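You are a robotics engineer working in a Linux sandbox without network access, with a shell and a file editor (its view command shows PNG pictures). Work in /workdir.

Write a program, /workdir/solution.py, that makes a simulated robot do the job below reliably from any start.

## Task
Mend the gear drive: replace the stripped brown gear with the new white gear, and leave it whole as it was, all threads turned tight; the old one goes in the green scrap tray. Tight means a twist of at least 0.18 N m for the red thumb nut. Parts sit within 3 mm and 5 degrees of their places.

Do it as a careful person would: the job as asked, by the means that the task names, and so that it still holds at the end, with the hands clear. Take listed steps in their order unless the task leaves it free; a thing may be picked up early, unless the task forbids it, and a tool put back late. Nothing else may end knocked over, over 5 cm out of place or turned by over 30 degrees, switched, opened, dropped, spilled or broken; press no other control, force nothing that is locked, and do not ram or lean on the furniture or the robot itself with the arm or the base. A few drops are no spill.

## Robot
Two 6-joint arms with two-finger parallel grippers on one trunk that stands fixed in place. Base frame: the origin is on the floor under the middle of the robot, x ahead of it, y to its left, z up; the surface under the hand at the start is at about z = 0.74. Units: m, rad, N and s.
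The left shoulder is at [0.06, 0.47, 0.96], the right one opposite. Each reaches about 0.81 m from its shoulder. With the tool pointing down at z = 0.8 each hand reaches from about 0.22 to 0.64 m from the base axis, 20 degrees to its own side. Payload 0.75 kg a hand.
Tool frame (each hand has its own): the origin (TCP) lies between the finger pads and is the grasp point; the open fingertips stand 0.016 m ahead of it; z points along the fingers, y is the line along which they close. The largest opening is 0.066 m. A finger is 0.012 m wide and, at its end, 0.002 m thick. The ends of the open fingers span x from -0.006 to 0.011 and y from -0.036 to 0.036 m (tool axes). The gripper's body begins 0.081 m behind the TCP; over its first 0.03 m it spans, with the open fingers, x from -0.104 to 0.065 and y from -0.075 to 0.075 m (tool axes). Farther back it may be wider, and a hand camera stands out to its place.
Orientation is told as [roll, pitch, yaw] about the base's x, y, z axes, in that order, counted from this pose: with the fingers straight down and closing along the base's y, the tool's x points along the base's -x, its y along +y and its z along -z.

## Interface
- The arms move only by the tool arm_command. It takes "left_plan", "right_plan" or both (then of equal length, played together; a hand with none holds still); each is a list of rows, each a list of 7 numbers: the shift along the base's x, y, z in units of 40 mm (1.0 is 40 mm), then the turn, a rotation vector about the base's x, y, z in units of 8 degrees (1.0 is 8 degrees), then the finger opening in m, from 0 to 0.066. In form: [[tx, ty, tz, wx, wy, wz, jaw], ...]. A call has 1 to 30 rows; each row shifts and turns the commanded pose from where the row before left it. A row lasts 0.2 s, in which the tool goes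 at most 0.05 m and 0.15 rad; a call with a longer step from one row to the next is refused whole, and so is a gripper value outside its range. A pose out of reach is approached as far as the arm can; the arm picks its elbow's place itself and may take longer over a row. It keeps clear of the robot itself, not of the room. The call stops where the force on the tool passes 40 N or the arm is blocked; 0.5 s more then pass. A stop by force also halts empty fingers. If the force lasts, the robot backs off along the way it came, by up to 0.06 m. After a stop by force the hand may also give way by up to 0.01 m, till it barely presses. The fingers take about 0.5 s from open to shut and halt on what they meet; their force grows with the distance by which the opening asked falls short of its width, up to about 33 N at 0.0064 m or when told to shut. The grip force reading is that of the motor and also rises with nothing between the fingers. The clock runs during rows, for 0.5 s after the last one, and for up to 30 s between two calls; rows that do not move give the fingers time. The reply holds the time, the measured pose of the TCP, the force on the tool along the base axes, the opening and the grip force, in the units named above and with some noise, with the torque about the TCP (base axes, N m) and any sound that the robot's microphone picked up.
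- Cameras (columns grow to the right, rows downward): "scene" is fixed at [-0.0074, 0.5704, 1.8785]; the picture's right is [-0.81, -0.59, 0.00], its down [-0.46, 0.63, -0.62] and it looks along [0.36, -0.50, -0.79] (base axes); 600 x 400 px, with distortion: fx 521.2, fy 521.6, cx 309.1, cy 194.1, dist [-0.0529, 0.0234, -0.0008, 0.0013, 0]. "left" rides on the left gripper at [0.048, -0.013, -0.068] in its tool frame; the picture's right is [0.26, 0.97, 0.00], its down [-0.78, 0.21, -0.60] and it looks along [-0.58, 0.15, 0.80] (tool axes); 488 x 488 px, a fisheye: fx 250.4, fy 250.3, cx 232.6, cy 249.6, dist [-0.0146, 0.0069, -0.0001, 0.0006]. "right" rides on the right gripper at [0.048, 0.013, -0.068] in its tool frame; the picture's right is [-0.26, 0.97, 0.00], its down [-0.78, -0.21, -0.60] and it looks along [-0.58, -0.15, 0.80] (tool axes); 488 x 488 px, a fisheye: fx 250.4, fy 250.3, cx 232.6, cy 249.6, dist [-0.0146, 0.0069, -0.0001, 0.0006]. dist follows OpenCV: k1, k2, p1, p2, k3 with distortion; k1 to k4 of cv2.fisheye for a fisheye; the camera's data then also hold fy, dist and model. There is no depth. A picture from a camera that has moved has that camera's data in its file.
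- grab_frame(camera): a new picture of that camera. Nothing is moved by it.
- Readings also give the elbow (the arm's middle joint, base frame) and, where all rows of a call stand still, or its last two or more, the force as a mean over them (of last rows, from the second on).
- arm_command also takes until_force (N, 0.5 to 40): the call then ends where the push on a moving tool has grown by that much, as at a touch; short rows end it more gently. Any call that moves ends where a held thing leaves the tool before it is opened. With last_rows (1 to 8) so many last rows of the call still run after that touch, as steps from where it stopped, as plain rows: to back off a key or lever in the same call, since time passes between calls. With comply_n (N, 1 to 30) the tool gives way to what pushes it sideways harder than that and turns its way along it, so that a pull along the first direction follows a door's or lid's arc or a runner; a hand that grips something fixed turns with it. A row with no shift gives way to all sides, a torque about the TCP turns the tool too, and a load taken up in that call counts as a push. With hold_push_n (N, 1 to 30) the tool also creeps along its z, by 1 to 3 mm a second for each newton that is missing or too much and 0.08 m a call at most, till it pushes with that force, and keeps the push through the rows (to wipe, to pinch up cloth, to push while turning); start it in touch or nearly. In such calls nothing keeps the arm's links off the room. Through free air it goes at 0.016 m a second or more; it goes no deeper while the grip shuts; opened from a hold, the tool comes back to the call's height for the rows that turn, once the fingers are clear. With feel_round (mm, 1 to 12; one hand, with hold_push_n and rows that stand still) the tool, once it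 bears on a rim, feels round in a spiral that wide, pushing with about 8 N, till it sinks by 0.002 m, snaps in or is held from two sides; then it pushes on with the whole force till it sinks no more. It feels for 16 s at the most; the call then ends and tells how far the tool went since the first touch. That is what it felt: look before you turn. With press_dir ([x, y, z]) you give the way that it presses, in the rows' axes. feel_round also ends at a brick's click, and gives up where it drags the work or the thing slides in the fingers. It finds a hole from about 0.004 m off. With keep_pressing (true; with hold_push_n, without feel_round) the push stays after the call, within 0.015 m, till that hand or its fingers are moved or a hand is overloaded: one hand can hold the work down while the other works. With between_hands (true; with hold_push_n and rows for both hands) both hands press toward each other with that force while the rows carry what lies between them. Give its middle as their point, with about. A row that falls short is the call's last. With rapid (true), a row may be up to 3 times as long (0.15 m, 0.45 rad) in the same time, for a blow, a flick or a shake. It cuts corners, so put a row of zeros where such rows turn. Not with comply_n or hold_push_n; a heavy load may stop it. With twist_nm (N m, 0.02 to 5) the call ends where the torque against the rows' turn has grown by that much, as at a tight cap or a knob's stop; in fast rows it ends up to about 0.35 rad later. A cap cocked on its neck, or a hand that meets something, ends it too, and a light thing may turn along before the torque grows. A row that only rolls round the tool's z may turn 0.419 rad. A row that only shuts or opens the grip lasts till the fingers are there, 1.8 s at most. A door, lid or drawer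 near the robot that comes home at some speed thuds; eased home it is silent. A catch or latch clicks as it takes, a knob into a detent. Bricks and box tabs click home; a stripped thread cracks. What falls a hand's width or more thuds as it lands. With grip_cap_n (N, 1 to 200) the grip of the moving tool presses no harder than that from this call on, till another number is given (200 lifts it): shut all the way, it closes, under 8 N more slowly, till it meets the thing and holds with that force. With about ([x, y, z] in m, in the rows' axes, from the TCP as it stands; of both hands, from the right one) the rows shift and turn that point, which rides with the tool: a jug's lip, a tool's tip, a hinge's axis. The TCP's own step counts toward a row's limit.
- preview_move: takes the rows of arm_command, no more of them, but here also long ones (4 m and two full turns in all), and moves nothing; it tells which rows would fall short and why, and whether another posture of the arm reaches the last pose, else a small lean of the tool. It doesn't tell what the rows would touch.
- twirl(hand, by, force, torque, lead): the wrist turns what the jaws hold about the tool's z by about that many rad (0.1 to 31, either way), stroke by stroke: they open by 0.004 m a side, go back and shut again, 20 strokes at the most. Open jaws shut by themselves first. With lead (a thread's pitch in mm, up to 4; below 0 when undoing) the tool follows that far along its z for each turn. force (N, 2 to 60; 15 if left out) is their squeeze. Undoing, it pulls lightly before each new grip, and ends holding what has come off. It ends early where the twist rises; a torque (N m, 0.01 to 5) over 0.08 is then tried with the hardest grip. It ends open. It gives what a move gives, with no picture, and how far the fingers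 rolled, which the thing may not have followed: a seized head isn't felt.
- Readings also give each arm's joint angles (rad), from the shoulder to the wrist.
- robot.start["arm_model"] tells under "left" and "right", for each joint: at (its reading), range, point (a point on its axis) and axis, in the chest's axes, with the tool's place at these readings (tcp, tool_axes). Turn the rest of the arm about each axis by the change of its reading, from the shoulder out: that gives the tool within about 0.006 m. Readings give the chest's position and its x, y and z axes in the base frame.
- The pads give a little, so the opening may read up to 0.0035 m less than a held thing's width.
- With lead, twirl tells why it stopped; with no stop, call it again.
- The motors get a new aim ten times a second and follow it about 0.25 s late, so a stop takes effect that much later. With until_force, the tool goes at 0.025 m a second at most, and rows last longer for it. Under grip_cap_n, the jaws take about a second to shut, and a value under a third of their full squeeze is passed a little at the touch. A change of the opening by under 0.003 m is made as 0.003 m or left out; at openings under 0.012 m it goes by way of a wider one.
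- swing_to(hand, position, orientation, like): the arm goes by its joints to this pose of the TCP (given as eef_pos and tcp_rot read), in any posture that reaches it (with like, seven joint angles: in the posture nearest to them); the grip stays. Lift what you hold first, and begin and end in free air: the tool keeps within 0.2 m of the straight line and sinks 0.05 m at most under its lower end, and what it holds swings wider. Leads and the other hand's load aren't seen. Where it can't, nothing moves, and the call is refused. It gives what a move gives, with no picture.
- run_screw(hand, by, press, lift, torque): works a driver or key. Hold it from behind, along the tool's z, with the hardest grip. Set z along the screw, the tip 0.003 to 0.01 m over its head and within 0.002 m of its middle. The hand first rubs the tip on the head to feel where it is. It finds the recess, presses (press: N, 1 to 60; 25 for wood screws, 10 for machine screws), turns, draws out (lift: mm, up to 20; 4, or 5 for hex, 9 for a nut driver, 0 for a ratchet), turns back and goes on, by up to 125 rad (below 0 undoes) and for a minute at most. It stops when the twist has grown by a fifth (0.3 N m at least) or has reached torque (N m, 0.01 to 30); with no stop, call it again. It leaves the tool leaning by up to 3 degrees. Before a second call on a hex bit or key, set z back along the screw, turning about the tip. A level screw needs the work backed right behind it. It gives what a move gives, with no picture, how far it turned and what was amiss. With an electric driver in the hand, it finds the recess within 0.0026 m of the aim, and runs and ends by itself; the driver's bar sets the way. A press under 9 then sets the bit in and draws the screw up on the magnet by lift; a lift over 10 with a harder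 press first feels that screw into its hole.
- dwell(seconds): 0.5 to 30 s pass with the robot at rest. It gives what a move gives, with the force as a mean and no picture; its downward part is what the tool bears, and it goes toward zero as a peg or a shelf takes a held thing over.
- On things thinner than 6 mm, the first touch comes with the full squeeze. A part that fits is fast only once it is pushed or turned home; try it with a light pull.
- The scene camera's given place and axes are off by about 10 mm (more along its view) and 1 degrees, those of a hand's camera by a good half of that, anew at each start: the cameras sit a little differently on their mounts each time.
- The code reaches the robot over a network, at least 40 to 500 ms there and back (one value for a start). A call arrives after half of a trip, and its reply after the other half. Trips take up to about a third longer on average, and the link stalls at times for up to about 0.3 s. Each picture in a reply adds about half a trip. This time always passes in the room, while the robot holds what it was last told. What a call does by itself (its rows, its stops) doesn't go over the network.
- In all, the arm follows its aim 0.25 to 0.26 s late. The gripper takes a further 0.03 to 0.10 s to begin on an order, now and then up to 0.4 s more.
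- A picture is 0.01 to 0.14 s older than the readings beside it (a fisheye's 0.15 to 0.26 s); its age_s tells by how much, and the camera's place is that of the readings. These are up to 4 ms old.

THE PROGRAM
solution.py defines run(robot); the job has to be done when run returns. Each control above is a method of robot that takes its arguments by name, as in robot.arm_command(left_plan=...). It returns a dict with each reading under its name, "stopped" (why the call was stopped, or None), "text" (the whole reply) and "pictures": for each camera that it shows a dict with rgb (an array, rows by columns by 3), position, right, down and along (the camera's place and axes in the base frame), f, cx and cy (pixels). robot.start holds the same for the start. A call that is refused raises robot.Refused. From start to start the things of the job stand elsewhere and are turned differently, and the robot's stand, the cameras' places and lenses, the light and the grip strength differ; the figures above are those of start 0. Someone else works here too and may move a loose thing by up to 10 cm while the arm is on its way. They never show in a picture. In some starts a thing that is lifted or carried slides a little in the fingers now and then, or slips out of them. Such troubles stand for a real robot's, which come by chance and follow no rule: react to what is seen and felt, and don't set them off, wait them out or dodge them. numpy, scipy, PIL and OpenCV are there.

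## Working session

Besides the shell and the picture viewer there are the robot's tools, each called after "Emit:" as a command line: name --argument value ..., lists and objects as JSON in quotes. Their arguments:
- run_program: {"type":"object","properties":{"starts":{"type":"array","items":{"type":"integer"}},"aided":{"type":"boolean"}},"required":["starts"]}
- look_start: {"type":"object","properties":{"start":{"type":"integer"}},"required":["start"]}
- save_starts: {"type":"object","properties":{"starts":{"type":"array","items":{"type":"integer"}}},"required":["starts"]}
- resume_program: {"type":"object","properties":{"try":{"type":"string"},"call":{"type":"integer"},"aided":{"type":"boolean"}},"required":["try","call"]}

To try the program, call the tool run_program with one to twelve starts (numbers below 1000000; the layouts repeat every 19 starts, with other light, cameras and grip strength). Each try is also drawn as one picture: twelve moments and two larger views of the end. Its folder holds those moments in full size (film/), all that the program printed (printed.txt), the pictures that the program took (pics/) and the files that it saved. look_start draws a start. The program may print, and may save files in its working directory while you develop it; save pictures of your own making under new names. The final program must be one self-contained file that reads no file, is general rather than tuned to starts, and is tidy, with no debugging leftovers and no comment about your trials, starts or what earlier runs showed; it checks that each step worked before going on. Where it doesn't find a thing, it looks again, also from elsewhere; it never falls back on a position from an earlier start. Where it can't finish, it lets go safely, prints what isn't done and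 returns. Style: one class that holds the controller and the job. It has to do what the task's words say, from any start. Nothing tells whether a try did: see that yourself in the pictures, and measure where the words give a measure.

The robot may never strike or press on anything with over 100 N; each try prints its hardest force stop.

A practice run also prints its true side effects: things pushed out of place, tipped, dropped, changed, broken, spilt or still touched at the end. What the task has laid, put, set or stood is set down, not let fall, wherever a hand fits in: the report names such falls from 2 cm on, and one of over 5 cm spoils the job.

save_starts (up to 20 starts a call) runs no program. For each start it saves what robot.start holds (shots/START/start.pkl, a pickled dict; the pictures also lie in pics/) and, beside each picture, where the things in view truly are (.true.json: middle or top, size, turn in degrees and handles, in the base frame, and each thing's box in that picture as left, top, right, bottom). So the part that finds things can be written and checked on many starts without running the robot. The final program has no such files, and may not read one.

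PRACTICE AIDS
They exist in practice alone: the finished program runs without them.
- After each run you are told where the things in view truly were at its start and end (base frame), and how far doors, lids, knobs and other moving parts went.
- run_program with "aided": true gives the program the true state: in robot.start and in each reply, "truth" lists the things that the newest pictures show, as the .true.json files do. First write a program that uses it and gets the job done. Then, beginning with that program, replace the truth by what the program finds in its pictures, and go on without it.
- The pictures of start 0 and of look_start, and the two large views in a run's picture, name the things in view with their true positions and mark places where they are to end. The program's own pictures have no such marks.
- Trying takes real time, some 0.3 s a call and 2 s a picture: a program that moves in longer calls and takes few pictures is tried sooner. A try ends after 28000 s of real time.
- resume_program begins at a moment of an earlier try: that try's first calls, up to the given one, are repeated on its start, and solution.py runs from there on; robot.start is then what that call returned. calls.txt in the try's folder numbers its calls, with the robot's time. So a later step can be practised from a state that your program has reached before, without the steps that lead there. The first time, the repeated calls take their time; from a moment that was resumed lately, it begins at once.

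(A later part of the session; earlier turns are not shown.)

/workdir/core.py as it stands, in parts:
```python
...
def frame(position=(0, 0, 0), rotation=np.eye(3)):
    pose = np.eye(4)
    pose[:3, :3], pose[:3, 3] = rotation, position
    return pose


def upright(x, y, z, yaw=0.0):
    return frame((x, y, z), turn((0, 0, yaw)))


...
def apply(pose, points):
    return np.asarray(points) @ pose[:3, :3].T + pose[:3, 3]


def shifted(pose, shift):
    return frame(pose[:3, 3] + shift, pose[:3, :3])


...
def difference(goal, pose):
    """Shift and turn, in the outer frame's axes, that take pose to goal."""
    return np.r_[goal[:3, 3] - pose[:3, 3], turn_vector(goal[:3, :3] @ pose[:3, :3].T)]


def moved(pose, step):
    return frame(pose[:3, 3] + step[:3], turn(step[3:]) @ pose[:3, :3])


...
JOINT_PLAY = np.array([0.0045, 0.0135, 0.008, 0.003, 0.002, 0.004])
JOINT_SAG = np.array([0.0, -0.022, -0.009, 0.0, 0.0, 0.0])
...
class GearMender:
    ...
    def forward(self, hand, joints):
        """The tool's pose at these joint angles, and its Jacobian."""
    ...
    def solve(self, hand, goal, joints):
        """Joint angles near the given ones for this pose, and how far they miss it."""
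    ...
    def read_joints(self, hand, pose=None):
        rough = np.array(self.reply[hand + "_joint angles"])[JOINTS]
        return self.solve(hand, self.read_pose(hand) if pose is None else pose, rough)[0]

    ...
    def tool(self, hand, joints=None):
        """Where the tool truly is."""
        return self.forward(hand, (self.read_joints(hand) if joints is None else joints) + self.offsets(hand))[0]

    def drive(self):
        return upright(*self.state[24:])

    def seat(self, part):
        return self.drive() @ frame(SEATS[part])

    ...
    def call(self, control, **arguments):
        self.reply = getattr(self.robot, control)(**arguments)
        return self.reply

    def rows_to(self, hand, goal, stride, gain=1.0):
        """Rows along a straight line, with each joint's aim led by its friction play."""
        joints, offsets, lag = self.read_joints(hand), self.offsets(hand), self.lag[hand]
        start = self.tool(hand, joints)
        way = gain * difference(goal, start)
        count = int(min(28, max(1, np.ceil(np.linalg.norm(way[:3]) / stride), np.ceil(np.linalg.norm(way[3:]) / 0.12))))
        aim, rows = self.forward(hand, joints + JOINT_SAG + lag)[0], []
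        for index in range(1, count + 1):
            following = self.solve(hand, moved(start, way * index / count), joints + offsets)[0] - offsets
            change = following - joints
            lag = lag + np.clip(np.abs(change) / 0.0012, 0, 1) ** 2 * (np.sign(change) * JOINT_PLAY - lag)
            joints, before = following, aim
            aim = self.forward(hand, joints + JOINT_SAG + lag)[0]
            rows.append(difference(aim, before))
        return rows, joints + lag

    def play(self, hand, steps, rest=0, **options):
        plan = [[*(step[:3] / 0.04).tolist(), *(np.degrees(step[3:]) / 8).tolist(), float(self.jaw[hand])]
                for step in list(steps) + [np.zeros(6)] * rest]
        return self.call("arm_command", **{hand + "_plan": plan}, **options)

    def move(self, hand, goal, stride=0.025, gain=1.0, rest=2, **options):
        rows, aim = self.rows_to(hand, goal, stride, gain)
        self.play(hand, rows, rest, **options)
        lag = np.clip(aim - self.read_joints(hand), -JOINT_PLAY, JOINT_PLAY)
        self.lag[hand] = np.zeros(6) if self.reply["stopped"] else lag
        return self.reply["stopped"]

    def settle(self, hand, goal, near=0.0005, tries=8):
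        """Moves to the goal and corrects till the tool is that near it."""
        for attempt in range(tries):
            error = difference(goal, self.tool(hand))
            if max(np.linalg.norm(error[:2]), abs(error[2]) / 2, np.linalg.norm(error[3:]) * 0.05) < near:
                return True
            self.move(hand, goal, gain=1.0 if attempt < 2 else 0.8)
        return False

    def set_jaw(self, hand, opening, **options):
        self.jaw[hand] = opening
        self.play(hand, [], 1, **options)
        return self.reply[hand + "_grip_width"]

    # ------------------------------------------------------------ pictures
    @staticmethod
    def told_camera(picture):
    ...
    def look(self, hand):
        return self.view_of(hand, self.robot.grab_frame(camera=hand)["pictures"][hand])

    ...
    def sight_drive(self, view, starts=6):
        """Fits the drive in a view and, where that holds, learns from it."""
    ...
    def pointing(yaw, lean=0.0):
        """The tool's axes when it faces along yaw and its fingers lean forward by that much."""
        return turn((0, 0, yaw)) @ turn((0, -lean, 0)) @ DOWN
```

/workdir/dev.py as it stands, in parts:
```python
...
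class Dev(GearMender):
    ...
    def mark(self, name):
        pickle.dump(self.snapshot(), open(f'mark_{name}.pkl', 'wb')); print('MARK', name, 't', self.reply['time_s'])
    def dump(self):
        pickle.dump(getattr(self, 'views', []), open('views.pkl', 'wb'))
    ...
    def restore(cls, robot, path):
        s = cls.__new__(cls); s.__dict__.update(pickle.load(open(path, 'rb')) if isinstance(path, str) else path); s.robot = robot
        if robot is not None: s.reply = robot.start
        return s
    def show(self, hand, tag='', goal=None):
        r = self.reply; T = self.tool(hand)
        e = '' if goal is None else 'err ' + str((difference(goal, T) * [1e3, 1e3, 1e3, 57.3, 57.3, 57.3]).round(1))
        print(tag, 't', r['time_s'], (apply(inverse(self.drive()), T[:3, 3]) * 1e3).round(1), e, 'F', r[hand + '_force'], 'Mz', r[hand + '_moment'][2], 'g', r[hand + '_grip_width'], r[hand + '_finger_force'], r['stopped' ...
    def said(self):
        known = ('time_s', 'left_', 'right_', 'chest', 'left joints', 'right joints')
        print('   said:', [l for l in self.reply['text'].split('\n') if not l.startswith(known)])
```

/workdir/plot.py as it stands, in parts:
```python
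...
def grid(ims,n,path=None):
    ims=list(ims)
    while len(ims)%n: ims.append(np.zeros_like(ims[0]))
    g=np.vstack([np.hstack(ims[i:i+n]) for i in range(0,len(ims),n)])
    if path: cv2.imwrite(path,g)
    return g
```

Emit:
run_program --starts '[4]' --aided true

```text
start 4: the program ran to its end; ended at 176 s after 30 calls; force stops 0; side effects: drive nut is still touched; picture: runs/005_start4/film.png
truly, at the start (base frame, m): new white gear middle [0.293, -0.083, 0.756], turned -46.0 degrees; black output gear middle [0.424, -0.109, 0.787], turned -90.0 degrees; blue bridge middle [0.424, -0.09, 0.791], turned -90.0 degrees; red thumb nut middle [0.424, -0.109, 0.821], turned -90.0 degrees; stripped brown gear middle [0.424, -0.071, 0.786], turned -90.0 degrees; scrap tray top [0.603, -0.028, 0.744], turned -112.0 degrees; base servo middle [0.469, -0.35, 0.763], turned -90.0 degrees; red magnet coil middle [0.469, -0.245, 0.766], turned 90.0 degrees; shoulder servo middle [0.569, -0.3, 0.766], turned -90.0 degrees; brass thumb nut middle [0.449, -0.455, 0.748], turned 90.0 degrees; grey turntable middle [0.569, -0.385, 0.75], turned -90.0 degrees; brass thumb nut middle [0.449, -0.52, 0.748], turned 90.0 degrees; dark grey sock middle [0.502, 0.205, 0.744], its own corners (two of the hem, then the upper outer ends) [[0.363, 0.25, 0.745], [0.491, 0.14, 0.745], [0.654, 0.204, 0.746], [0.63, 0.256, 0.747]], the middle of its top edge [0.474, 0.212, 0.741], 100% lying open; green scrap tray middle [0.603, -0.028, 0.752], turned -112.0 degrees; dark grey sock middle [0.502, 0.315, 0.744], its own corners (two of the hem, then the upper outer ends) [[0.363, 0.36, 0.745], [0.491, 0.25, 0.745], [0.654, 0.314, 0.746], [0.63, 0.366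, 0.747]], the middle of its top edge [0.474, 0.322, 0.741], 100% lying open; yellow link middle [0.449, -0.666, 0.758], turned -90.0 degrees
truly, at the end (base frame, m): new white gear middle [0.293, -0.083, 0.756], turned -46.0 degrees; black output gear middle [0.424, -0.109, 0.787], turned -90.0 degrees; blue bridge middle [0.424, -0.09, 0.791], turned -90.0 degrees; red thumb nut middle [0.424, -0.109, 0.821], turned 102.0 degrees; stripped brown gear middle [0.424, -0.071, 0.786], turned -90.0 degrees; scrap tray top [0.603, -0.028, 0.744], turned -112.0 degrees; red magnet coil middle [0.469, -0.245, 0.766], turned 90.0 degrees; green scrap tray middle [0.603, -0.028, 0.752], turned -112.0 degrees; shoulder servo middle [0.569, -0.3, 0.766], turned -90.0 degrees; base servo middle [0.469, -0.35, 0.763], turned -90.0 degrees; grey turntable middle [0.569, -0.385, 0.75], turned -90.0 degrees; dark grey sock middle [0.502, 0.205, 0.744], its own corners (two of the hem, then the upper outer ends) [[0.363, 0.25, 0.745], [0.491, 0.14, 0.745], [0.654, 0.204, 0.746], [0.63, 0.256, 0.747]], the middle of its top edge [0.474, 0.212, 0.741], 100% lying open; dark grey sock middle [0.502, 0.315, 0.744], its own corners (two of the hem, then the upper outer ends) [[0.363, 0.36, 0.745], [0.491, 0.25, 0.745], [0.654, 0.314, 0.746], [0.63, 0.366, 0.747]], the middle of its top edge [0.474, 0.322, 0.741], 100% lying open; brass thumb nut middle [0.449, -0.455, 0.748], turned 90.0 degrees; purple screen cloth middle [0.461, 0.526, 0.74], its own corners [[0.338, 0.652, 0.741], [0.334, 0.413, 0.742], [0.575, 0.406, 0.741], [0.58, 0.644, 0.741]], 100% lying open; gear drive leaflet middle [0.81, -0.104, 0.873], turned -88.0 degrees
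   0.5  4.5 -0.2 -0.3 -0.2] F [-8.8, -8.0, 1.1] Mz 0.15 g 0.066 0.1 
  fit 5 drive n=259 share=0.80 [-0.3  0.4  0.2  0.1  0.  -0.1]
survey t 21.2 [  1.5 -20.4  89.6] err [-1.5  0.4  0.4  0.1  0.1  0.6] F [-1.4, -0.3, -1.8] Mz -0.13 g 0.066 0.1 
  fit 6 drive n=215 share=0.84 [-0.1 -0.1 -0.2 -0.  -0.  -0. ]
[ 0.      0.      0.      0.      0.      0.     -0.0054 -0.0015  0.0082 -0.0042  0.0016  0.0019  0.0064  0.0097 -0.0041 -0.0273  0.0079  0.022  -0.0041  0.0002 -0.0011
  0.0009 -0.0012  0.0035  0.4231 -0.0909  0.767  -0.    ] [0.025  0.012  0.015  0.06   0.035  0.06   0.0004 0.0004 0.0004 0.0032 0.0035 0.0028 0.0018 0.0036 0.0041 0.0013 0.0024 0.0036 0.0003 0.0003 0.0003 0.0013 0.0014 0.0027
 0.0008 0.0009 0.0012 0.0019]
nut t 23.4 [  1.  -20.2  84.6] err [-1.   1.5  1.6  0.3 -0.4  0.3] F [-1.7, -0.5, 2.1] Mz -0.05 g 0.042 0.1 
nut t 24.6 [  0.2 -18.2  84.3] err [-0.2 -0.5  1.9  0.1 -0.1 -0.1] F [8.3, 8.2, -1.7] Mz -0.13 g 0.042 0.0 
nut t 25.8 [ -0.8 -18.6  84.6] err [ 0.8 -0.1  1.6 -0.1  0.  -0.2] F [10.1, 9.7, -1.2] Mz -0.08 g 0.042 0.0 
nut t 26.9 [ -0.5 -18.6  86.6] err [ 0.5 -0.1 -0.4 -0.  -0.  -0.2] F [-2.1, -2.7, -3.2] Mz 0.11 g 0.042 0.0 
nut t 28.1 [  0.1 -18.2  86.3] err [-0.1 -0.5 -0.1  0.1  0.  -0. ] F [-5.6, -5.2, 1.0] Mz 0.03 g 0.042 0.0 
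  fit 7 drive n=188 share=0.82 [ 0.1  0.   0.   0.1 -0.1 -0. ]
nut t 29.8 [ -0.8 -18.9  60.4] err [ 0.8  0.1  0.9  0.   0.1 -0. ] F [1.3, 0.9, 2.9] Mz 0.08 g 0.042 0.0 
nut t 31.0 [ -1.3 -18.6  59.6] err [ 1.3 -0.1  1.7  0.2 -0.3  0.1] F [-8.3, -7.9, 1.6] Mz -0.08 g 0.042 0.2 
nut t 32.1 [ -0.1 -18.5  60.9] err [ 0.1 -0.2  0.4  0.   0.1 -0.1] F [4.9, 5.5, -2.8] Mz -0.08 g 0.042 0.1 
nut t 33.3 [ -0.  -18.4  61.2] err [ 0.  -0.3  0.1 -0.   0.1  0. ] F [4.3, 5.1, -4.6] Mz -0.06 g 0.042 0.1 
nut t 34.4 [  0.1 -18.6  61.6] err [-0.1 -0.1 -0.3 -0.   0.1  0. ] F [4.7, 5.3, -4.1] Mz -0.08 g 0.042 0.0 
  fit 8 drive n=157 share=0.77 [ 0.  -0.2 -0.  -0.   0.  -0.1]
nut t 34.4 [  0.1 -18.6  61.6] err [-0.  -0.  -0.4 -0.   0.1 -0. ] F [4.7, 5.3, -4.1] Mz -0.08 g 0.042 0.0 
MARK atnut t 34.4
   said: ['fingers rolled: -2.845', 'strokes: 5']
twirl t 117.4 [  5.1 -17.2  59.6]  F [-0.2, -0.3, 0.7] Mz 0.12 g 0.066 0.0 
   T red thumb nut [0.424, -0.109, 0.821] 66.0 0
   said: ['fingers rolled: 0.0', 'strokes: 0', 'stopped: the grip shut on nothing']
twirl t 175.5 [ 15.2 -26.2  59.2]  F [-7.2, -7.5, 0.4] Mz -0.04 g 0.0111 15.6 the grip shut on nothing
   T red thumb nut [0.424, -0.109, 0.821] 102.0 0
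MARK nutoff t 175.5
```

```bash
cd /workdir; head -12 runs/005_start4/printed.txt; tail -6 runs/005_start4/calls.txt; ls runs/005_start4/pics runs/005_start4/fits | tr '\n' ' '; python3 -c "
import cv2,glob
from plot import *
f=sorted(glob.glob('runs/005_start4/pics/*right.png'))[-3:]
a=[cv2.resize(cv2.imread(x)[40:400,60:420],None,fx=1.5,fy=1.5) for x in f]
grid(a,3,'v/a.png')"
```

```text
0.9321238823688904
0.9174846897164454
survey t 4.7 [-21.6 -19.1 168. ] err [ 1.6 -0.9  2.   0.5 -0.3 -0.1] F [-8.8, -10.6, -1.6] Mz 0.08 g 0.066 0.0 
  fit 1 drive n=260 share=0.83 [-4.7  5.5  0.7  1.6  0.7  0.6]
survey t 7.4 [ -0.4 -19.3 115.4] err [ 0.4 -0.7  4.6  0.5 -0.2  0.3] F [-3.2, -2.3, 1.8] Mz -0.07 g 0.066 0.1 
  fit 2 drive n=267 share=0.82 [ 1.  -0.1 -0.1  0.1 -0.2  0. ]
survey t 10.7 [ 1.5 -0.1 86.4] err [-1.5  0.1  3.6  0.1 -0.1 -0.6] F [1.8, 0.6, 3.9] Mz 0.03 g 0.066 0.0 
  fit 3 drive n=229 share=0.82 [ 0.6  0.8  0.2  0.1 -0.3 -0.1]
survey t 13.8 [-0.5 -0.  85.6] err [ 0.5  0.   4.4  0.3 -0.1  0.4] F [-7.6, -4.6, 1.1] Mz -0.07 g 0.066 0.2 
  fit 4 drive n=238 share=0.76 [ 0.5  0.1  0.   0.1 -0.1  0.2]
survey t 18.1 [ -1.  -20.5  85.5] err [ 1.   0.5  4.5 -0.2 -0.3 -0.2] F [-8.8, -8.0, 1.1] Mz 0.15 g 0.066 0.1 
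  fit 5 drive n=259 share=0.80 [-0.3  0.4  0.2  0.1  0.  -0.1]
25 34.4 s arm_command
26 34.5 s grab_frame
27 117.4 s twirl
28 117.5 s grab_frame
29 175.5 s twirl
30 175.5 s grab_frame
runs/005_start4/fits: 001_drive.jpg 002_drive.jpg 003_drive.jpg 004_drive.jpg 005_drive.jpg 006_drive.jpg 007_drive.jpg 008_drive.jpg  runs/005_start4/pics: 000_left.json 000_left.png 000_right.json 000_right.png 000_scene.json 000_scene.png 003_right.json 003_right.png 006_right.json 006_right.png 008_right.json 008_right.png 011_right.json 011_right.png 013_right.json 013_right.png 016_right.json 016_right.png 024_right.json 024_right.png 031_right.json 031_right.png 034_right.json 034_right.png 037_right.json 037_right.png 
```

View /workdir/v/a.png

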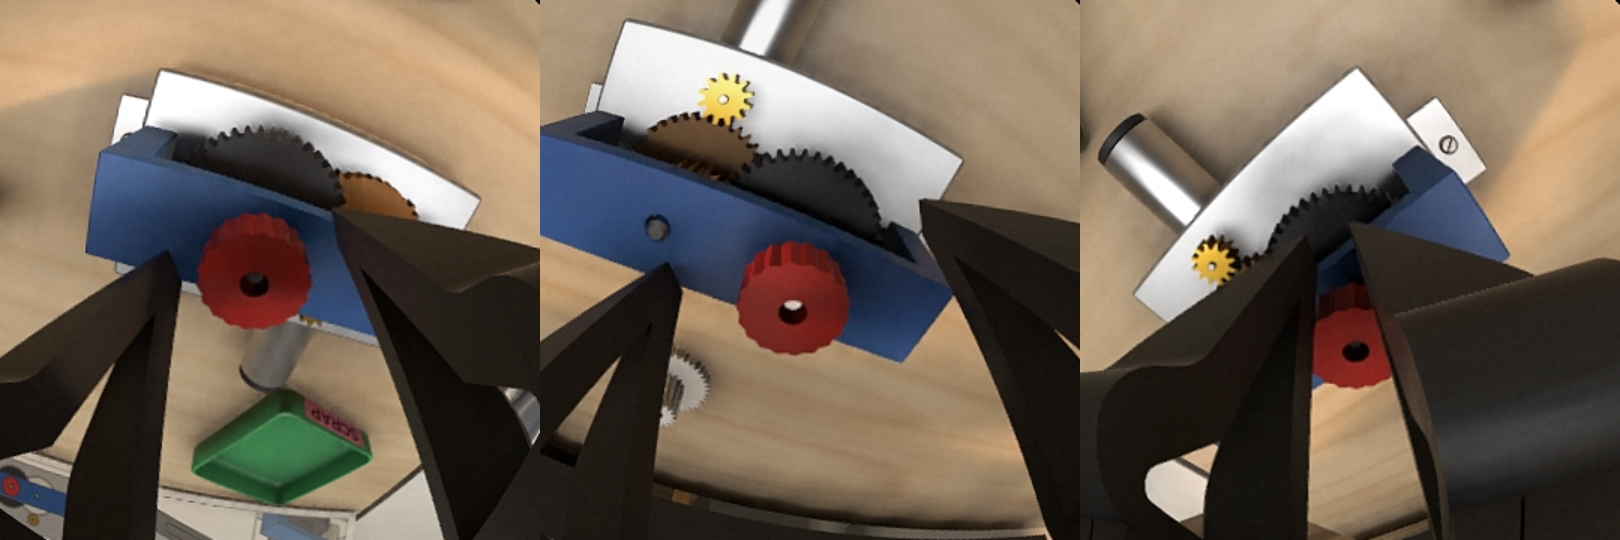

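```bash
cd /workdir; python3 - <<'EOF'
s=open('core.py').read()
a=s.index('    def rows_to('); b=s.index('    def settle(')
s=s[:a]+'''    def play(self, hand, steps, rest=0, **options):
        plan = [[*(step[:3] / 0.04).tolist(), *(np.degrees(step[3:]) / 8).tolist(), float(self.jaw[hand])]
                for step in list(steps) + [np.zeros(6)] * rest]
        return self.call("arm_command", **{hand + "_plan": plan}, **options)

    def follow(self, hand, path, rest=2, **options):
        """Takes the tool through these poses, a row for each, with each joint's aim led by its friction play."""
        joints, offsets, lag = self.read_joints(hand), self.offsets(hand), self.lag[hand]
        aim, rows = self.forward(hand, joints + JOINT_SAG + lag)[0], []
        for pose in path:
            following = self.solve(hand, pose, joints + offsets)[0] - offsets
            change = following - joints
            lag = lag + np.clip(np.abs(change) / 0.0012, 0, 1) ** 2 * (np.sign(change) * JOINT_PLAY - lag)
            joints, before = following, aim
            aim = self.forward(hand, joints + JOINT_SAG + lag)[0]
            rows.append(difference(aim, before))
        stopped = self.play(hand, rows, rest, **options)["stopped"]
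        left_over = np.clip(joints + lag - self.read_joints(hand), -JOINT_PLAY, JOINT_PLAY)
        self.lag[hand] = np.zeros(6) if stopped else left_over
        return stopped

    def move(self, hand, goal, stride=0.025, gain=1.0, **options):
        start = self.tool(hand)
        way = gain * difference(goal, start)
        count = int(min(28, 1 + max(np.linalg.norm(way[:3]) / stride, np.linalg.norm(way[3:]) / 0.12)))
        return self.follow(hand, [moved(start, way * (index + 1) / count) for index in range(count)], **options)

'''+s[b:]
open('core.py','w').write(s)
EOF
cat > exp5.py <<'EOF'
def run(robot):
    m = Dev.restore(robot, '/workdir/runs/005_start4/mark_atnut.pkl')
    try: job(m, robot)
    finally: m.dump()
def truth(m,*names):
    for t in m.reply.get('truth',[]):
        if any(n in t['name'] for n in names): print('   T', t['name'], t.get('centre'), t.get('yaw'), t.get('tilt'))
def job(m, robot):
    h='right'; t0=time.time()
    def at(yaw, z): return m.seat('nut') @ frame((0,0,0.0195+z), m.pointing(yaw)) @ frame((-0.0035,0,0))
    def arc(y0,y1,z0,z1,**kw):
        n=int(abs(y1-y0)/0.135)+1; P=[at(y0+(y1-y0)*(i+1)/n, z0+(z1-z0)*(i+1)/n) for i in range(n)]
        for k in range(0,n,28):
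            if m.follow(h,P[k:k+28],rest=0 if k+28<n else 2,**kw): break
    z=0; y=0.6
    for i in range(8):
        arc(y,-1.2,z,z); m.settle(h,at(-1.2,z)); m.show(h,'ready',at(-1.2,z))
        m.set_jaw(h,0.0); m.show(h,'shut',at(-1.2,z))
        arc(-1.2,2.5,z,z+0.0006); y=2.5; m.show(h,'turned',at(y,z)); m.look(h); truth(m,'red thumb')
        z0=m.tool(h)[2,3]
        m.play(h,[np.array([0,0,0.004,0,0,0])]*3,2); m.show(h,'pull'); 
        if m.tool(h)[2,3]-z0>0.004: print('off'); break
        m.play(h,[np.array([0,0,-0.004,0,0,0])]*3,2)
        m.set_jaw(h,0.042); m.show(h,'open',at(y,z)); z+=0.0006; print('real',time.time()-t0)
    m.mark('nutoff')
EOF
cat core.py dev.py exp5.py > solution.py
```

```text
(no output)
```

Emit:
resume_program --try "005_start4" --call 26 --aided true

```text
start 4: the program ran to its end; ended at 207 s after 80 calls; force stops 0; side effects: none; picture: runs/006_start4/film.png
truly, at the start (base frame, m): new white gear middle [0.293, -0.083, 0.756], turned -46.0 degrees; black output gear middle [0.424, -0.109, 0.787], turned -90.0 degrees; blue bridge middle [0.424, -0.09, 0.791], turned -90.0 degrees; red thumb nut middle [0.424, -0.109, 0.821], turned -90.0 degrees; stripped brown gear middle [0.424, -0.071, 0.786], turned -90.0 degrees; scrap tray top [0.603, -0.028, 0.744], turned -112.0 degrees; base servo middle [0.469, -0.35, 0.763], turned -90.0 degrees; red magnet coil middle [0.469, -0.245, 0.766], turned 90.0 degrees; shoulder servo middle [0.569, -0.3, 0.766], turned -90.0 degrees; brass thumb nut middle [0.449, -0.455, 0.748], turned 90.0 degrees; grey turntable middle [0.569, -0.385, 0.75], turned -90.0 degrees; brass thumb nut middle [0.449, -0.52, 0.748], turned 90.0 degrees; dark grey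 sock middle [0.502, 0.205, 0.744], its own corners (two of the hem, then the upper outer ends) [[0.363, 0.25, 0.745], [0.491, 0.14, 0.745], [0.654, 0.204, 0.746], [0.63, 0.256, 0.747]], the middle of its top edge [0.474, 0.212, 0.741], 100% lying open; green scrap tray middle [0.603, -0.028, 0.752], turned -112.0 degrees; dark grey sock middle [0.502, 0.315, 0.744], its own corners (two of the hem, then the upper outer ends) [[0.363, 0.36, 0.745], [0.491, 0.25, 0.745], [0.654, 0.314, 0.746], [0.63, 0.366, 0.747]], the middle of its top edge [0.474, 0.322, 0.741], 100% lying open; yellow link middle [0.449, -0.666, 0.758], turned -90.0 degrees
truly, at the end (base frame, m): new white gear middle [0.293, -0.083, 0.756], turned -46.0 degrees; black output gear middle [0.424, -0.109, 0.787], turned -90.0 degrees; blue bridge middle [0.424, -0.09, 0.791], turned -90.0 degrees; red thumb nut middle [0.424, -0.109, 0.826], turned 160.0 degrees; stripped brown gear middle [0.424, -0.071, 0.786], turned -90.0 degrees; scrap tray top [0.603, -0.028, 0.744], turned -112.0 degrees; red magnet coil middle [0.469, -0.245, 0.766], turned 90.0 degrees; green scrap tray middle [0.603, -0.028, 0.752], turned -112.0 degrees; shoulder servo middle [0.569, -0.3, 0.766], turned -90.0 degrees; base servo middle [0.469, -0.35, 0.763], turned -90.0 degrees; grey turntable middle [0.569, -0.385, 0.75], turned -90.0 degrees; dark grey sock middle [0.502, 0.205, 0.744], its own corners (two of the hem, then the upper outer ends) [[0.363, 0.25, 0.745], [0.491, 0.14, 0.745], [0.654, 0.204, 0.746], [0.63, 0.256, 0.747]], the middle of its top edge [0.474, 0.212, 0.741], 100% lying open; dark grey sock middle [0.502, 0.315, 0.744], its own corners (two of the hem, then the upper outer ends) [[0.363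, 0.36, 0.745], [0.491, 0.25, 0.745], [0.654, 0.314, 0.746], [0.63, 0.366, 0.747]], the middle of its top edge [0.474, 0.322, 0.741], 100% lying open; purple screen cloth middle [0.461, 0.526, 0.74], its own corners [[0.338, 0.652, 0.741], [0.334, 0.413, 0.742], [0.575, 0.406, 0.741], [0.58, 0.644, 0.741]], 100% lying open; brass thumb nut middle [0.449, -0.455, 0.748], turned 90.0 degrees; gear drive leaflet middle [0.81, -0.104, 0.873], turned -88.0 degrees
1  0.1] F [9.6, 10.3, -3.3] Mz -0.07 g 0.0422 0.0 
real 94.14911031723022
ready t 128.8 [  1.  -22.1  65. ] err [ 0.3  0.2  0.6  0.1 -0.1  0.2] F [-6.2, -4.0, 1.2] Mz -0.08 g 0.0422 0.1 
shut t 130.5 [  1.1 -21.6  64.9] err [ 0.2 -0.3  0.7  0.  -0.2  0.1] F [1.0, 0.0, 3.4] Mz -0.06 g 0.0243 32.7 
turned t 137.1 [ -2.8 -17.1  65.3] err [ 0.   0.5  0.3 -0.6  0.4 -0.2] F [12.1, 12.2, -4.0] Mz -0.14 g 0.0243 33.2 
   T red thumb nut [0.424, -0.109, 0.824] -110.0 0
pull t 138.7 [ -3.2 -17.3  65.6]  F [4.9, 5.6, -21.9] Mz -0.01 g 0.0243 32.9 
open t 141.2 [ -3.6 -17.3  65.6] err [ 0.8  0.7  0.  -0.5  0.3 -0.3] F [6.4, 6.2, -2.4] Mz -0.13 g 0.0423 0.0 
real 114.00567960739136
ready t 152.4 [  1.7 -22.   66.1] err [-0.4  0.1  0.1  0.1 -0.   0. ] F [7.6, 7.9, -3.4] Mz 0.04 g 0.0423 0.1 
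shut t 153.4 [  0.8 -21.6  66.1] err [ 0.5 -0.3  0.1 -0.3 -0.   0.1] F [9.3, 8.8, -0.2] Mz 0.0 g 0.0243 32.8 
turned t 160.0 [ -2.8 -17.2  66.7] err [-0.   0.6 -0.5 -0.1  0.  -0. ] F [5.2, 4.4, -3.8] Mz -0.18 g 0.0243 32.5 
   T red thumb nut [0.424, -0.109, 0.824] 100.0 0
pull t 161.6 [ -3.  -17.4  67. ]  F [12.5, 11.8, -14.8] Mz -0.05 g 0.0243 32.8 
open t 164.1 [ -4.1 -18.2  67. ] err [ 1.3  1.6 -0.8 -0.1  0.  -0.2] F [5.7, 6.1, -3.7] Mz -0.08 g 0.0423 0.1 
real 132.7420129776001
ready t 174.2 [  1.5 -22.1  67.4] err [-0.3  0.2 -0.6  0.1  0.2  0. ] F [-9.1, -7.7, 0.4] Mz -0.03 g 0.0423 0.1 
shut t 175.2 [  1.1 -21.9  67.2] err [ 0.2 -0.  -0.4  0.1 -0.2 -0.2] F [-4.4, -2.0, 3.7] Mz -0.09 g 0.0243 33.0 
turned t 181.7 [ -3.  -16.7  67.6] err [ 0.2  0.1 -0.8  0.3 -0.2  0.3] F [7.3, 7.7, -3.5] Mz -0.16 g 0.0243 33.0 
   T red thumb nut [0.424, -0.109, 0.825] -50.0 0
pull t 183.4 [ -3.4 -16.9  67.8]  F [0.3, 1.7, -19.0] Mz -0.13 g 0.0243 32.8 
open t 185.9 [ -2.9 -16.4  67.8] err [ 0.1 -0.2 -1.   0.2 -0.  -0. ] F [9.5, 9.7, -2.7] Mz 0.0 g 0.0423 0.1 
real 150.8344042301178
ready t 194.8 [  1.  -21.6  67.1] err [ 0.3 -0.3  0.3 -0.2  0.2  0.1] F [-7.7, -6.1, 1.0] Mz -0.13 g 0.0423 0.0 
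shut t 195.8 [  0.8 -21.7  66.9] err [ 0.5 -0.2  0.5  0.   0.   0. ] F [-5.1, -5.0, 2.1] Mz -0.05 g 0.0243 32.3 
turned t 202.3 [ -3.1 -17.2  67.7] err [ 0.3  0.6 -0.3 -0.1 -0.1 -0.2] F [7.8, 5.9, -4.2] Mz -0.11 g 0.0243 33.6 
   T red thumb nut [0.424, -0.109, 0.826] 161.0 0
pull t 204.0 [ -3.3 -17.3  68. ]  F [2.5, 1.8, -19.1] Mz -0.03 g 0.0243 32.8 
open t 206.5 [ -3.3 -17.2  67.9] err [ 0.5  0.6 -0.5  0.1 -0.  -0.4] F [8.2, 7.5, -2.7] Mz -0.02 g 0.0423 0.1 
real 168.82827353477478
MARK nutoff t 206.5
```

```bash
cd /workdir; cat runs/$(ls runs | tail -1)/printed.txt | head -40
```

```text
ready t 42.9 [  1.2 -21.7  63.1] err [ 0.1 -0.2  0.1  0.  -0.1  0.1] F [5.3, 3.4, -3.4] Mz -0.17 g 0.042 0.0 
shut t 43.9 [  0.7 -21.7  63. ] err [ 0.6 -0.2  0.2  0.  -0.1 -0. ] F [7.0, 5.6, -0.3] Mz -0.03 g 0.0245 33.5 
turned t 50.5 [ -2.9 -17.   63.6] err [ 0.1  0.4 -0.4  0.1 -0.1  0.4] F [1.4, 1.2, -5.5] Mz -0.18 g 0.0245 32.8 
   T red thumb nut [0.424, -0.109, 0.822] 122.0 0
pull t 52.1 [ -3.4 -17.1  64.1]  F [-2.0, -3.9, -22.0] Mz -0.11 g 0.0245 33.3 
open t 54.6 [ -2.6 -16.5  63.8] err [-0.2 -0.1 -0.6  0.1  0.1 -0.2] F [7.4, 9.0, -2.5] Mz -0.08 g 0.0423 0.1 
real 26.593602418899536
ready t 67.0 [  1.1 -22.1  63. ] err [ 0.2  0.2  0.8  0.2 -0.1 -0.1] F [-2.7, -3.6, 0.4] Mz -0.11 g 0.0423 0.0 
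shut t 68.0 [  1.1 -21.9  62.9] err [ 0.2 -0.   0.9  0.1 -0.  -0.1] F [4.3, 3.5, 5.4] Mz -0.04 g 0.0243 33.3 
turned t 74.5 [ -3.3 -16.8  63.6] err [ 0.5  0.2  0.2 -0.2 -0.1 -0.1] F [5.0, 5.6, -4.6] Mz -0.15 g 0.0243 33.1 
   T red thumb nut [0.424, -0.109, 0.822] -24.0 0
pull t 76.2 [ -3.6 -17.   63.9]  F [2.1, 0.0, -21.5] Mz -0.09 g 0.0243 33.3 
open t 78.7 [ -3.  -16.4  64. ] err [ 0.2 -0.2 -0.2 -0.4  0.1 -0.2] F [7.7, 7.9, -1.6] Mz -0.04 g 0.0423 0.0 
real 53.851625204086304
ready t 87.6 [  0.9 -21.9  64.3] err [ 0.4 -0.   0.1 -0.1  0.1  0. ] F [-1.2, -0.6, -5.8] Mz 0.1 g 0.0423 0.0 
shut t 88.6 [  0.8 -21.9  64.5] err [ 0.5 -0.  -0.1 -0.1  0.1  0. ] F [5.9, 6.1, 0.5] Mz 0.11 g 0.0241 33.5 
turned t 95.1 [ -3.1 -16.9  64.8] err [ 0.3  0.3 -0.4  0.3 -0.1  0.3] F [5.2, 6.7, -1.2] Mz -0.13 g 0.0241 32.5 
   T red thumb nut [0.424, -0.109, 0.823] -172.0 0
pull t 96.8 [ -3.4 -17.1  65.1]  F [2.2, 2.7, -16.2] Mz -0.08 g 0.0243 32.8 
open t 99.3 [ -3.1 -16.9  66.4] err [ 0.2  0.3 -2.   0.1  0.2  0.1] F [9.3, 9.9, -2.4] Mz -0.08 g 0.0422 0.0 
real 74.89708113670349
ready t 107.0 [  1.3 -22.1  65. ] err [-0.   0.2 -0.  -0.1  0.  -0.3] F [8.9, 9.8, -2.9] Mz 0.09 g 0.0422 0.1 
shut t 108.0 [  1.1 -22.3  65.1] err [ 0.2  0.4 -0.1 -0.1  0.  -0.2] F [9.4, 9.3, 0.1] Mz 0.11 g 0.0243 33.0 
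turned t 114.6 [ -3.1 -16.8  65.7] err [ 0.3  0.2 -0.7  0.1 -0.1  0.5] F [7.8, 7.1, -0.2] Mz -0.11 g 0.0241 33.1 
   T red thumb nut [0.424, -0.109, 0.823] 38.0 0
pull t 116.2 [ -3.4 -16.9  66. ]  F [5.8, 5.7, -13.7] Mz -0.13 g 0.0243 33.0 
open t 118.8 [ -2.8 -16.4  66.1] err [-0.  -0.2 -1.1 -0.   0.1  0.1] F [9.6, 10.3, -3.3] Mz -0.07 g 0.0422 0.0 
real 94.14911031723022
ready t 128.8 [  1.  -22.1  65. ] err [ 0.3  0.2  0.6  0.1 -0.1  0.2] F [-6.2, -4.0, 1.2] Mz -0.08 g 0.0422 0.1 
shut t 130.5 [  1.1 -21.6  64.9] err [ 0.2 -0.3  0.7  0.  -0.2  0.1] F [1.0, 0.0, 3.4] Mz -0.06 g 0.0243 32.7 
turned t 137.1 [ -2.8 -17.1  65.3] err [ 0.   0.5  0.3 -0.6  0.4 -0.2] F [12.1, 12.2, -4.0] Mz -0.14 g 0.0243 33.2 
   T red thumb nut [0.424, -0.109, 0.824] -110.0 0
pull t 138.7 [ -3.2 -17.3  65.6]  F [4.9, 5.6, -21.9] Mz -0.01 g 0.0243 32.9 
open t 141.2 [ -3.6 -17.3  65.6] err [ 0.8  0.7  0.  -0.5  0.3 -0.3] F [6.4, 6.2, -2.4] Mz -0.13 g 0.0423 0.0 
real 114.00567960739136
ready t 152.4 [  1.7 -22.   66.1] err [-0.4  0.1  0.1  0.1 -0.   0. ] F [7.6, 7.9, -3.4] Mz 0.04 g 0.0423 0.1 
shut t 153.4 [  0.8 -21.6  66.1] err [ 0.5 -0.3  0.1 -0.3 -0.   0.1] F [9.3, 8.8, -0.2] Mz 0.0 g 0.0243 32.8 
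turned t 160.0 [ -2.8 -17.2  66.7] err [-0.   0.6 -0.5 -0.1  0.  -0. ] F [5.2, 4.4, -3.8] Mz -0.18 g 0.0243 32.5 
   T red thumb nut [0.424, -0.109, 0.824] 100.0 0
pull t 161.6 [ -3.  -17.4  67. ]  F [12.5, 11.8, -14.8] Mz -0.05 g 0.0243 32.8 
```

```bash
cd /workdir
cat >> dev.py <<'EOF'
    def truth(self, *names):
        for t in self.reply.get('truth', []):
            if any(n in t['name'] for n in names) and 'centre' in t: print('   T', t['name'], t.get('centre'), t.get('yaw'), t.get('tilt'))
EOF
cat > exp6.py <<'EOF'
def run(robot):
    m = Dev.restore(robot, '/workdir/runs/006_start4/mark_nutoff.pkl')
    try: job(m, robot)
    finally: m.dump()
def job(m, robot):
    h='right'; t0=time.time()
    def at(yaw, z): return m.seat('nut') @ frame((0,0,0.0195+z), m.pointing(yaw)) @ frame((-0.0035,0,0))
    def arc(y0,y1,z0,z1,step,**kw):
        n=int(abs(y1-y0)/step)+1; P=[at(y0+(y1-y0)*(i+1)/n, z0+(z1-z0)*(i+1)/n) for i in range(n)]
        return m.follow(h,P,rest=1,rapid=True,**kw)
    z=0.0047; y=2.5
    q=m.read_joints(h); ya=y-(2.9-q[5]); yb=y+(q[5]+2.9); print(ya,yb)
    for i in range(8):
        arc(y,ya,z,z,0.42); m.show(h,'back',at(ya,z)); m.settle(h,at(ya,z),near=0.001); m.show(h,'ready',at(ya,z))
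        m.set_jaw(h,0.0)
        arc(ya,yb,z,z+0.0009,0.3); y=yb; z+=0.0009; m.show(h,'turned',at(y,z)); m.look(h); m.truth('red thumb')
        z0=m.tool(h)[2,3]
        m.play(h,[np.array([0,0,0.008,0,0,0])],1); m.show(h,'pull'); 
        if m.tool(h)[2,3]-z0>0.003: print('off'); break
        m.play(h,[np.array([0,0,-0.008,0,0,0])],0)
        m.set_jaw(h,0.042)
    print('real',time.time()-t0)
    m.move(h,at(y,0.035)); m.look(h); m.truth('red thumb')
    arc(y,0.6,0.035,0.035,0.3); m.look(h)
    m.seated.remove('nut')
    m.mark('nutoff')
EOF
cat core.py dev.py exp6.py > solution.py
```

```text
(no output)
```

Emit:
resume_program --try "006_start4" --call 80 --aided true

```text
start 4: the program crashed; ended at 151 s after 1 calls; force stops 0; side effects: none; picture: runs/007_start4/film.png
truly, at the start (base frame, m): new white gear middle [0.293, -0.083, 0.756], turned -46.0 degrees; black output gear middle [0.424, -0.109, 0.787], turned -90.0 degrees; blue bridge middle [0.424, -0.09, 0.791], turned -90.0 degrees; red thumb nut middle [0.424, -0.109, 0.821], turned -90.0 degrees; stripped brown gear middle [0.424, -0.071, 0.786], turned -90.0 degrees; scrap tray top [0.603, -0.028, 0.744], turned -112.0 degrees; base servo middle [0.469, -0.35, 0.763], turned -90.0 degrees; red magnet coil middle [0.469, -0.245, 0.766], turned 90.0 degrees; shoulder servo middle [0.569, -0.3, 0.766], turned -90.0 degrees; brass thumb nut middle [0.449, -0.455, 0.748], turned 90.0 degrees; grey turntable middle [0.569, -0.385, 0.75], turned -90.0 degrees; brass thumb nut middle [0.449, -0.52, 0.748], turned 90.0 degrees; dark grey sock middle [0.502, 0.205, 0.744], its own corners (two of the hem, then the upper outer ends) [[0.363, 0.25, 0.745], [0.491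, 0.14, 0.745], [0.654, 0.204, 0.746], [0.63, 0.256, 0.747]], the middle of its top edge [0.474, 0.212, 0.741], 100% lying open; green scrap tray middle [0.603, -0.028, 0.752], turned -112.0 degrees; dark grey sock middle [0.502, 0.315, 0.744], its own corners (two of the hem, then the upper outer ends) [[0.363, 0.36, 0.745], [0.491, 0.25, 0.745], [0.654, 0.314, 0.746], [0.63, 0.366, 0.747]], the middle of its top edge [0.474, 0.322, 0.741], 100% lying open; yellow link middle [0.449, -0.666, 0.758], turned -90.0 degrees
truly, at the end (base frame, m): new white gear middle [0.293, -0.083, 0.756], turned -46.0 degrees; black output gear middle [0.424, -0.109, 0.787], turned -90.0 degrees; blue bridge middle [0.424, -0.09, 0.791], turned -90.0 degrees; red thumb nut middle [0.424, -0.109, 0.824], turned -110.0 degrees; stripped brown gear middle [0.424, -0.071, 0.786], turned -90.0 degrees; scrap tray top [0.603, -0.028, 0.744], turned -112.0 degrees; red magnet coil middle [0.469, -0.245, 0.766], turned 90.0 degrees; green scrap tray middle [0.603, -0.028, 0.752], turned -112.0 degrees; shoulder servo middle [0.569, -0.3, 0.766], turned -90.0 degrees; base servo middle [0.469, -0.35, 0.763], turned -90.0 degrees; grey turntable middle [0.569, -0.385, 0.75], turned -90.0 degrees; dark grey sock middle [0.502, 0.205, 0.744], its own corners (two of the hem, then the upper outer ends) [[0.363, 0.25, 0.745], [0.491, 0.14, 0.745], [0.654, 0.204, 0.746], [0.63, 0.256, 0.747]], the middle of its top edge [0.474, 0.212, 0.741], 100% lying open; dark grey sock middle [0.502, 0.315, 0.744], its own corners (two of the hem, then the upper outer ends) [[0.363, 0.36, 0.745], [0.491, 0.25, 0.745], [0.654, 0.314, 0.746], [0.63, 0.366, 0.747]], the middle of its top edge [0.474, 0.322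, 0.741], 100% lying open; brass thumb nut middle [0.449, -0.455, 0.748], turned 90.0 degrees; purple screen cloth middle [0.461, 0.526, 0.74], its own corners [[0.338, 0.652, 0.741], [0.334, 0.413, 0.742], [0.575, 0.406, 0.741], [0.58, 0.644, 0.741]], 100% lying open; gear drive leaflet middle [0.81, -0.104, 0.873], turned -88.0 degrees
1.5517804375683673 7.351780437568367
Traceback (most recent call last):
  File "solution.py", line 503, in run
    try: job(m, robot)
         ~~~^^^^^^^^^^
  File "solution.py", line 514, in job
    arc(y,ya,z,z,0.42); m.show(h,'back',at(ya,z)); m.settle(h,at(ya,z),near=0.001); m.show(h,'ready',at(ya,z))
    ~~~^^^^^^^^^^^^^^^
  File "solution.py", line 510, in arc
    return m.follow(h,P,rest=1,rapid=True,**kw)
           ~~~~~~~~^^^^^^^^^^^^^^^^^^^^^^^^^^^^
  File "solution.py", line 250, in follow
    stopped = self.play(hand, rows, rest, **options)["stopped"]
              ~~~~~~~~~^^^^^^^^^^^^^^^^^^^^^^^^^^^^^
  File "solution.py", line 237, in play
    return self.call("arm_command", **{hand + "_plan": plan}, **options)
           ~~~~~~~~~^^^^^^^^^^^^^^^^^^^^^^^^^^^^^^^^^^^^^^^^^^^^^^^^^^^^
  File "solution.py", line 231, in call
    self.reply = getattr(self.robot, control)(**arguments)
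                 ~~~~~~~~~~~~~~~~~~~~~~~~~~~~^^^^^^^^^^^^^
Refused: row 1 steps farther than a row can; nothing moved
```

```bash
cd /workdir; cat runs/$(ls runs | tail -1)/printed.txt | head -12
```

```text
1.5517804375683673 7.351780437568367
Traceback (most recent call last):
  File "solution.py", line 503, in run
    try: job(m, robot)
         ~~~^^^^^^^^^^
  File "solution.py", line 514, in job
    arc(y,ya,z,z,0.42); m.show(h,'back',at(ya,z)); m.settle(h,at(ya,z),near=0.001); m.show(h,'ready',at(ya,z))
    ~~~^^^^^^^^^^^^^^^
```

```bash
cd /workdir; tail -2 runs/006_start4/calls.txt; cat > marks.sh <<'EOF'
#!/bin/bash
# prints the call number for each mark of a run
r=${1:-$(ls runs | tail -1)}
grep '^MARK' runs/$r/printed.txt | while read a n b t; do echo "$r $n t=$t call $(awk -v t=$t '$2<=t+0.001{c=$1} END{print c}' runs/$r/calls.txt)"; done
EOF
chmod +x marks.sh; ./marks.sh 006_start4
```

```text
105 205.5 s arm_command
106 206.5 s arm_command
006_start4 nutoff t=206.5 call 106
```

Emit:
resume_program --try "006_start4" --call 106 --aided true

```text
start 4: the program ran to its end; ended at 233 s after 16 calls; force stops 0; side effects: drive nut is still touched; picture: runs/008_start4/film.png
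truly, at the start (base frame, m): new white gear middle [0.293, -0.083, 0.756], turned -46.0 degrees; black output gear middle [0.424, -0.109, 0.787], turned -90.0 degrees; blue bridge middle [0.424, -0.09, 0.791], turned -90.0 degrees; red thumb nut middle [0.424, -0.109, 0.821], turned -90.0 degrees; stripped brown gear middle [0.424, -0.071, 0.786], turned -90.0 degrees; scrap tray top [0.603, -0.028, 0.744], turned -112.0 degrees; base servo middle [0.469, -0.35, 0.763], turned -90.0 degrees; red magnet coil middle [0.469, -0.245, 0.766], turned 90.0 degrees; shoulder servo middle [0.569, -0.3, 0.766], turned -90.0 degrees; brass thumb nut middle [0.449, -0.455, 0.748], turned 90.0 degrees; grey turntable middle [0.569, -0.385, 0.75], turned -90.0 degrees; brass thumb nut middle [0.449, -0.52, 0.748], turned 90.0 degrees; dark grey sock middle [0.502, 0.205, 0.744], its own corners (two of the hem, then the upper outer ends) [[0.363, 0.25, 0.745], [0.491, 0.14, 0.745], [0.654, 0.204, 0.746], [0.63, 0.256, 0.747]], the middle of its top edge [0.474, 0.212, 0.741], 100% lying open; green scrap tray middle [0.603, -0.028, 0.752], turned -112.0 degrees; dark grey sock middle [0.502, 0.315, 0.744], its own corners (two of the hem, then the upper outer ends) [[0.363, 0.36, 0.745], [0.491, 0.25, 0.745], [0.654, 0.314, 0.746], [0.63, 0.366, 0.747]], the middle of its top edge [0.474, 0.322, 0.741], 100% lying open; yellow link middle [0.449, -0.666, 0.758], turned -90.0 degrees
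truly, at the end (base frame, m): new white gear middle [0.293, -0.083, 0.756], turned -46.0 degrees; black output gear middle [0.424, -0.109, 0.787], turned -90.0 degrees; blue bridge middle [0.424, -0.09, 0.791], turned -90.0 degrees; red thumb nut middle [0.423, -0.106, 0.858], turned -71.0 degrees; stripped brown gear middle [0.424, -0.071, 0.786], turned -90.0 degrees; scrap tray top [0.603, -0.028, 0.744], turned -112.0 degrees; red magnet coil middle [0.469, -0.245, 0.766], turned 90.0 degrees; green scrap tray middle [0.603, -0.028, 0.752], turned -112.0 degrees; shoulder servo middle [0.569, -0.3, 0.766], turned -90.0 degrees; base servo middle [0.469, -0.35, 0.763], turned -90.0 degrees; grey turntable middle [0.569, -0.385, 0.75], turned -90.0 degrees; dark grey sock middle [0.502, 0.205, 0.744], its own corners (two of the hem, then the upper outer ends) [[0.363, 0.25, 0.745], [0.491, 0.14, 0.745], [0.654, 0.204, 0.746], [0.63, 0.256, 0.747]], the middle of its top edge [0.474, 0.212, 0.741], 100% lying open; dark grey sock middle [0.502, 0.315, 0.744], its own corners (two of the hem, then the upper outer ends) [[0.363, 0.36, 0.745], [0.491, 0.25, 0.745], [0.654, 0.314, 0.746], [0.63, 0.366, 0.747]], the middle of its top edge [0.474, 0.322, 0.741], 100% lying open; purple screen cloth middle [0.461, 0.526, 0.74], its own corners [[0.338, 0.652, 0.741], [0.334, 0.413, 0.742], [0.575, 0.406, 0.741], [0.58, 0.644, 0.741]], 100% lying open; gear drive leaflet middle [0.81, -0.104, 0.873], turned -88.0 degrees
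-2.140872774544694 3.6591272254553058
back t 209.7 [ -2.1 -22.2  68.1] err [ 0.2  0.6 -0.2  0.  -0.3 -0.3] F [4.1, 3.2, -3.4] Mz 0.15 g 0.0423 0.1 
ready t 209.7 [ -2.1 -22.2  68.1] err [ 0.2  0.6 -0.2  0.  -0.3 -0.3] F [4.1, 3.2, -3.4] Mz 0.15 g 0.0423 0.1 
turned t 215.4 [ -3.4 -20.8  68.8] err [ 0.4  0.4 -0.   0.   0.2  0.7] F [5.6, 5.7, -0.4] Mz -0.17 g 0.0243 32.7 
   T red thumb nut [0.424, -0.109, 0.827] 132.0 0
pull t 216.4 [ -3.6 -20.9  69.1]  F [4.1, 4.0, -10.7] Mz -0.13 g 0.0243 33.0 
back t 221.7 [ -2.8 -21.4  68.4] err [ 0.9 -0.2  0.4 -0.   0.   0.2] F [9.2, 6.1, -2.7] Mz 0.07 g 0.0423 0.0 
ready t 221.7 [ -2.8 -21.4  68.4] err [ 0.9 -0.2  0.4 -0.   0.   0.2] F [9.2, 6.1, -2.7] Mz 0.07 g 0.0423 0.0 
turned t 227.5 [ -4.  -20.5  69.2] err [ 0.9  0.1  0.5 -0.1 -0.2  0.2] F [8.4, 9.8, -0.4] Mz -0.12 g 0.0241 33.4 
   T red thumb nut [0.424, -0.108, 0.827] 104.0 0
pull t 228.5 [ -4.4 -21.3  76.2]  F [6.7, 8.3, -2.7] Mz -0.11 g 0.0241 33.0 
off
real 29.401678562164307
   T red thumb nut [0.425, -0.109, 0.857] 104.0 0
MARK nutoff t 232.7
```

```bash
cd /workdir; ./marks.sh; cat > exp7.py <<'EOF'
def run(robot):
    m = Dev.restore(robot, '/workdir/runs/008_start4/mark_nutoff.pkl')
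    try: job(m, robot)
    finally: m.dump()
def setdown(m,h,goal,jaw):
    m.move(h,shifted(goal,(0,0,0.012)),stride=0.03); m.settle(h,shifted(goal,(0,0,0.008)),near=0.001); m.show(h,'over',goal); m.look(h)
    m.move(h,shifted(goal,(0,0,-0.006)),stride=0.004,until_force=6); m.said(); m.show(h,'down',goal)
    m.set_jaw(h,jaw); m.show(h,'open',goal)
    m.move(h,shifted(goal,(0,0,0.05))); m.look(h)
def job(m, robot):
    h='right'
    grip=frame((0,0,0.0195),m.pointing(0.6))@frame((-0.0035,0,0))
    tz=m.drive()[2,3]-0.03
    goal=upright(0.36,-0.27,tz)@grip
    m.move(h,shifted(goal,(0,0,0.1)),stride=0.04)
    setdown(m,h,goal,0.045); m.truth('red thumb')
    m.loose['nut']=upright(0.36,-0.27,tz)
    grip=frame((0,0,0.043),m.pointing(np.pi/2))@frame((-0.0035,0,0))
    g=m.seat('bridge')@grip
    m.move(h,shifted(m.tool(h),(0,0,0.06)),stride=0.04)
    m.move(h,shifted(g,(0,0,0.05)),stride=0.04); m.sight_drive(m.look(h))
    m.move(h,g); m.settle(h,g); m.show(h,'bridge',g); m.set_jaw(h,0); m.show(h,'shut',g); m.look(h)
    for i in range(3):
        m.move(h,shifted(g,(0,0,0.012*(i+1))),stride=0.004); m.show(h,'lift',g); m.truth('bridge')
    m.look(h); m.seated.remove('bridge')
    m.move(h,shifted(g,(-0.07,0,0.036)))
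    goal=upright(0.29,-0.25,tz)@grip
    m.move(h,shifted(goal,(0,0,0.066)),stride=0.04)
    setdown(m,h,goal,0.05); m.truth('bridge')
    m.loose['bridge']=upright(0.29,-0.25,tz)
    m.move(h,shifted(m.tool(h),(0,0,0.03)),stride=0.04); m.set_jaw(h,0.066)
    for d, yaw, lean in (((0,0,0.085),0.0,0.6), ((0,0,0.085),1.3,0.6), ((0,-0.02,0.085),0.6,0), ((0.01,0,0.085),-0.4,0)):
        g = frame(apply(m.drive(), d), m.pointing(yaw, lean))
        m.move(h, g, stride=0.04); m.sight_drive(m.look(h))
    m.mark('open')
EOF
cat core.py dev.py exp7.py > solution.py
```

```text
008_start4 nutoff t=232.7 call 122
```

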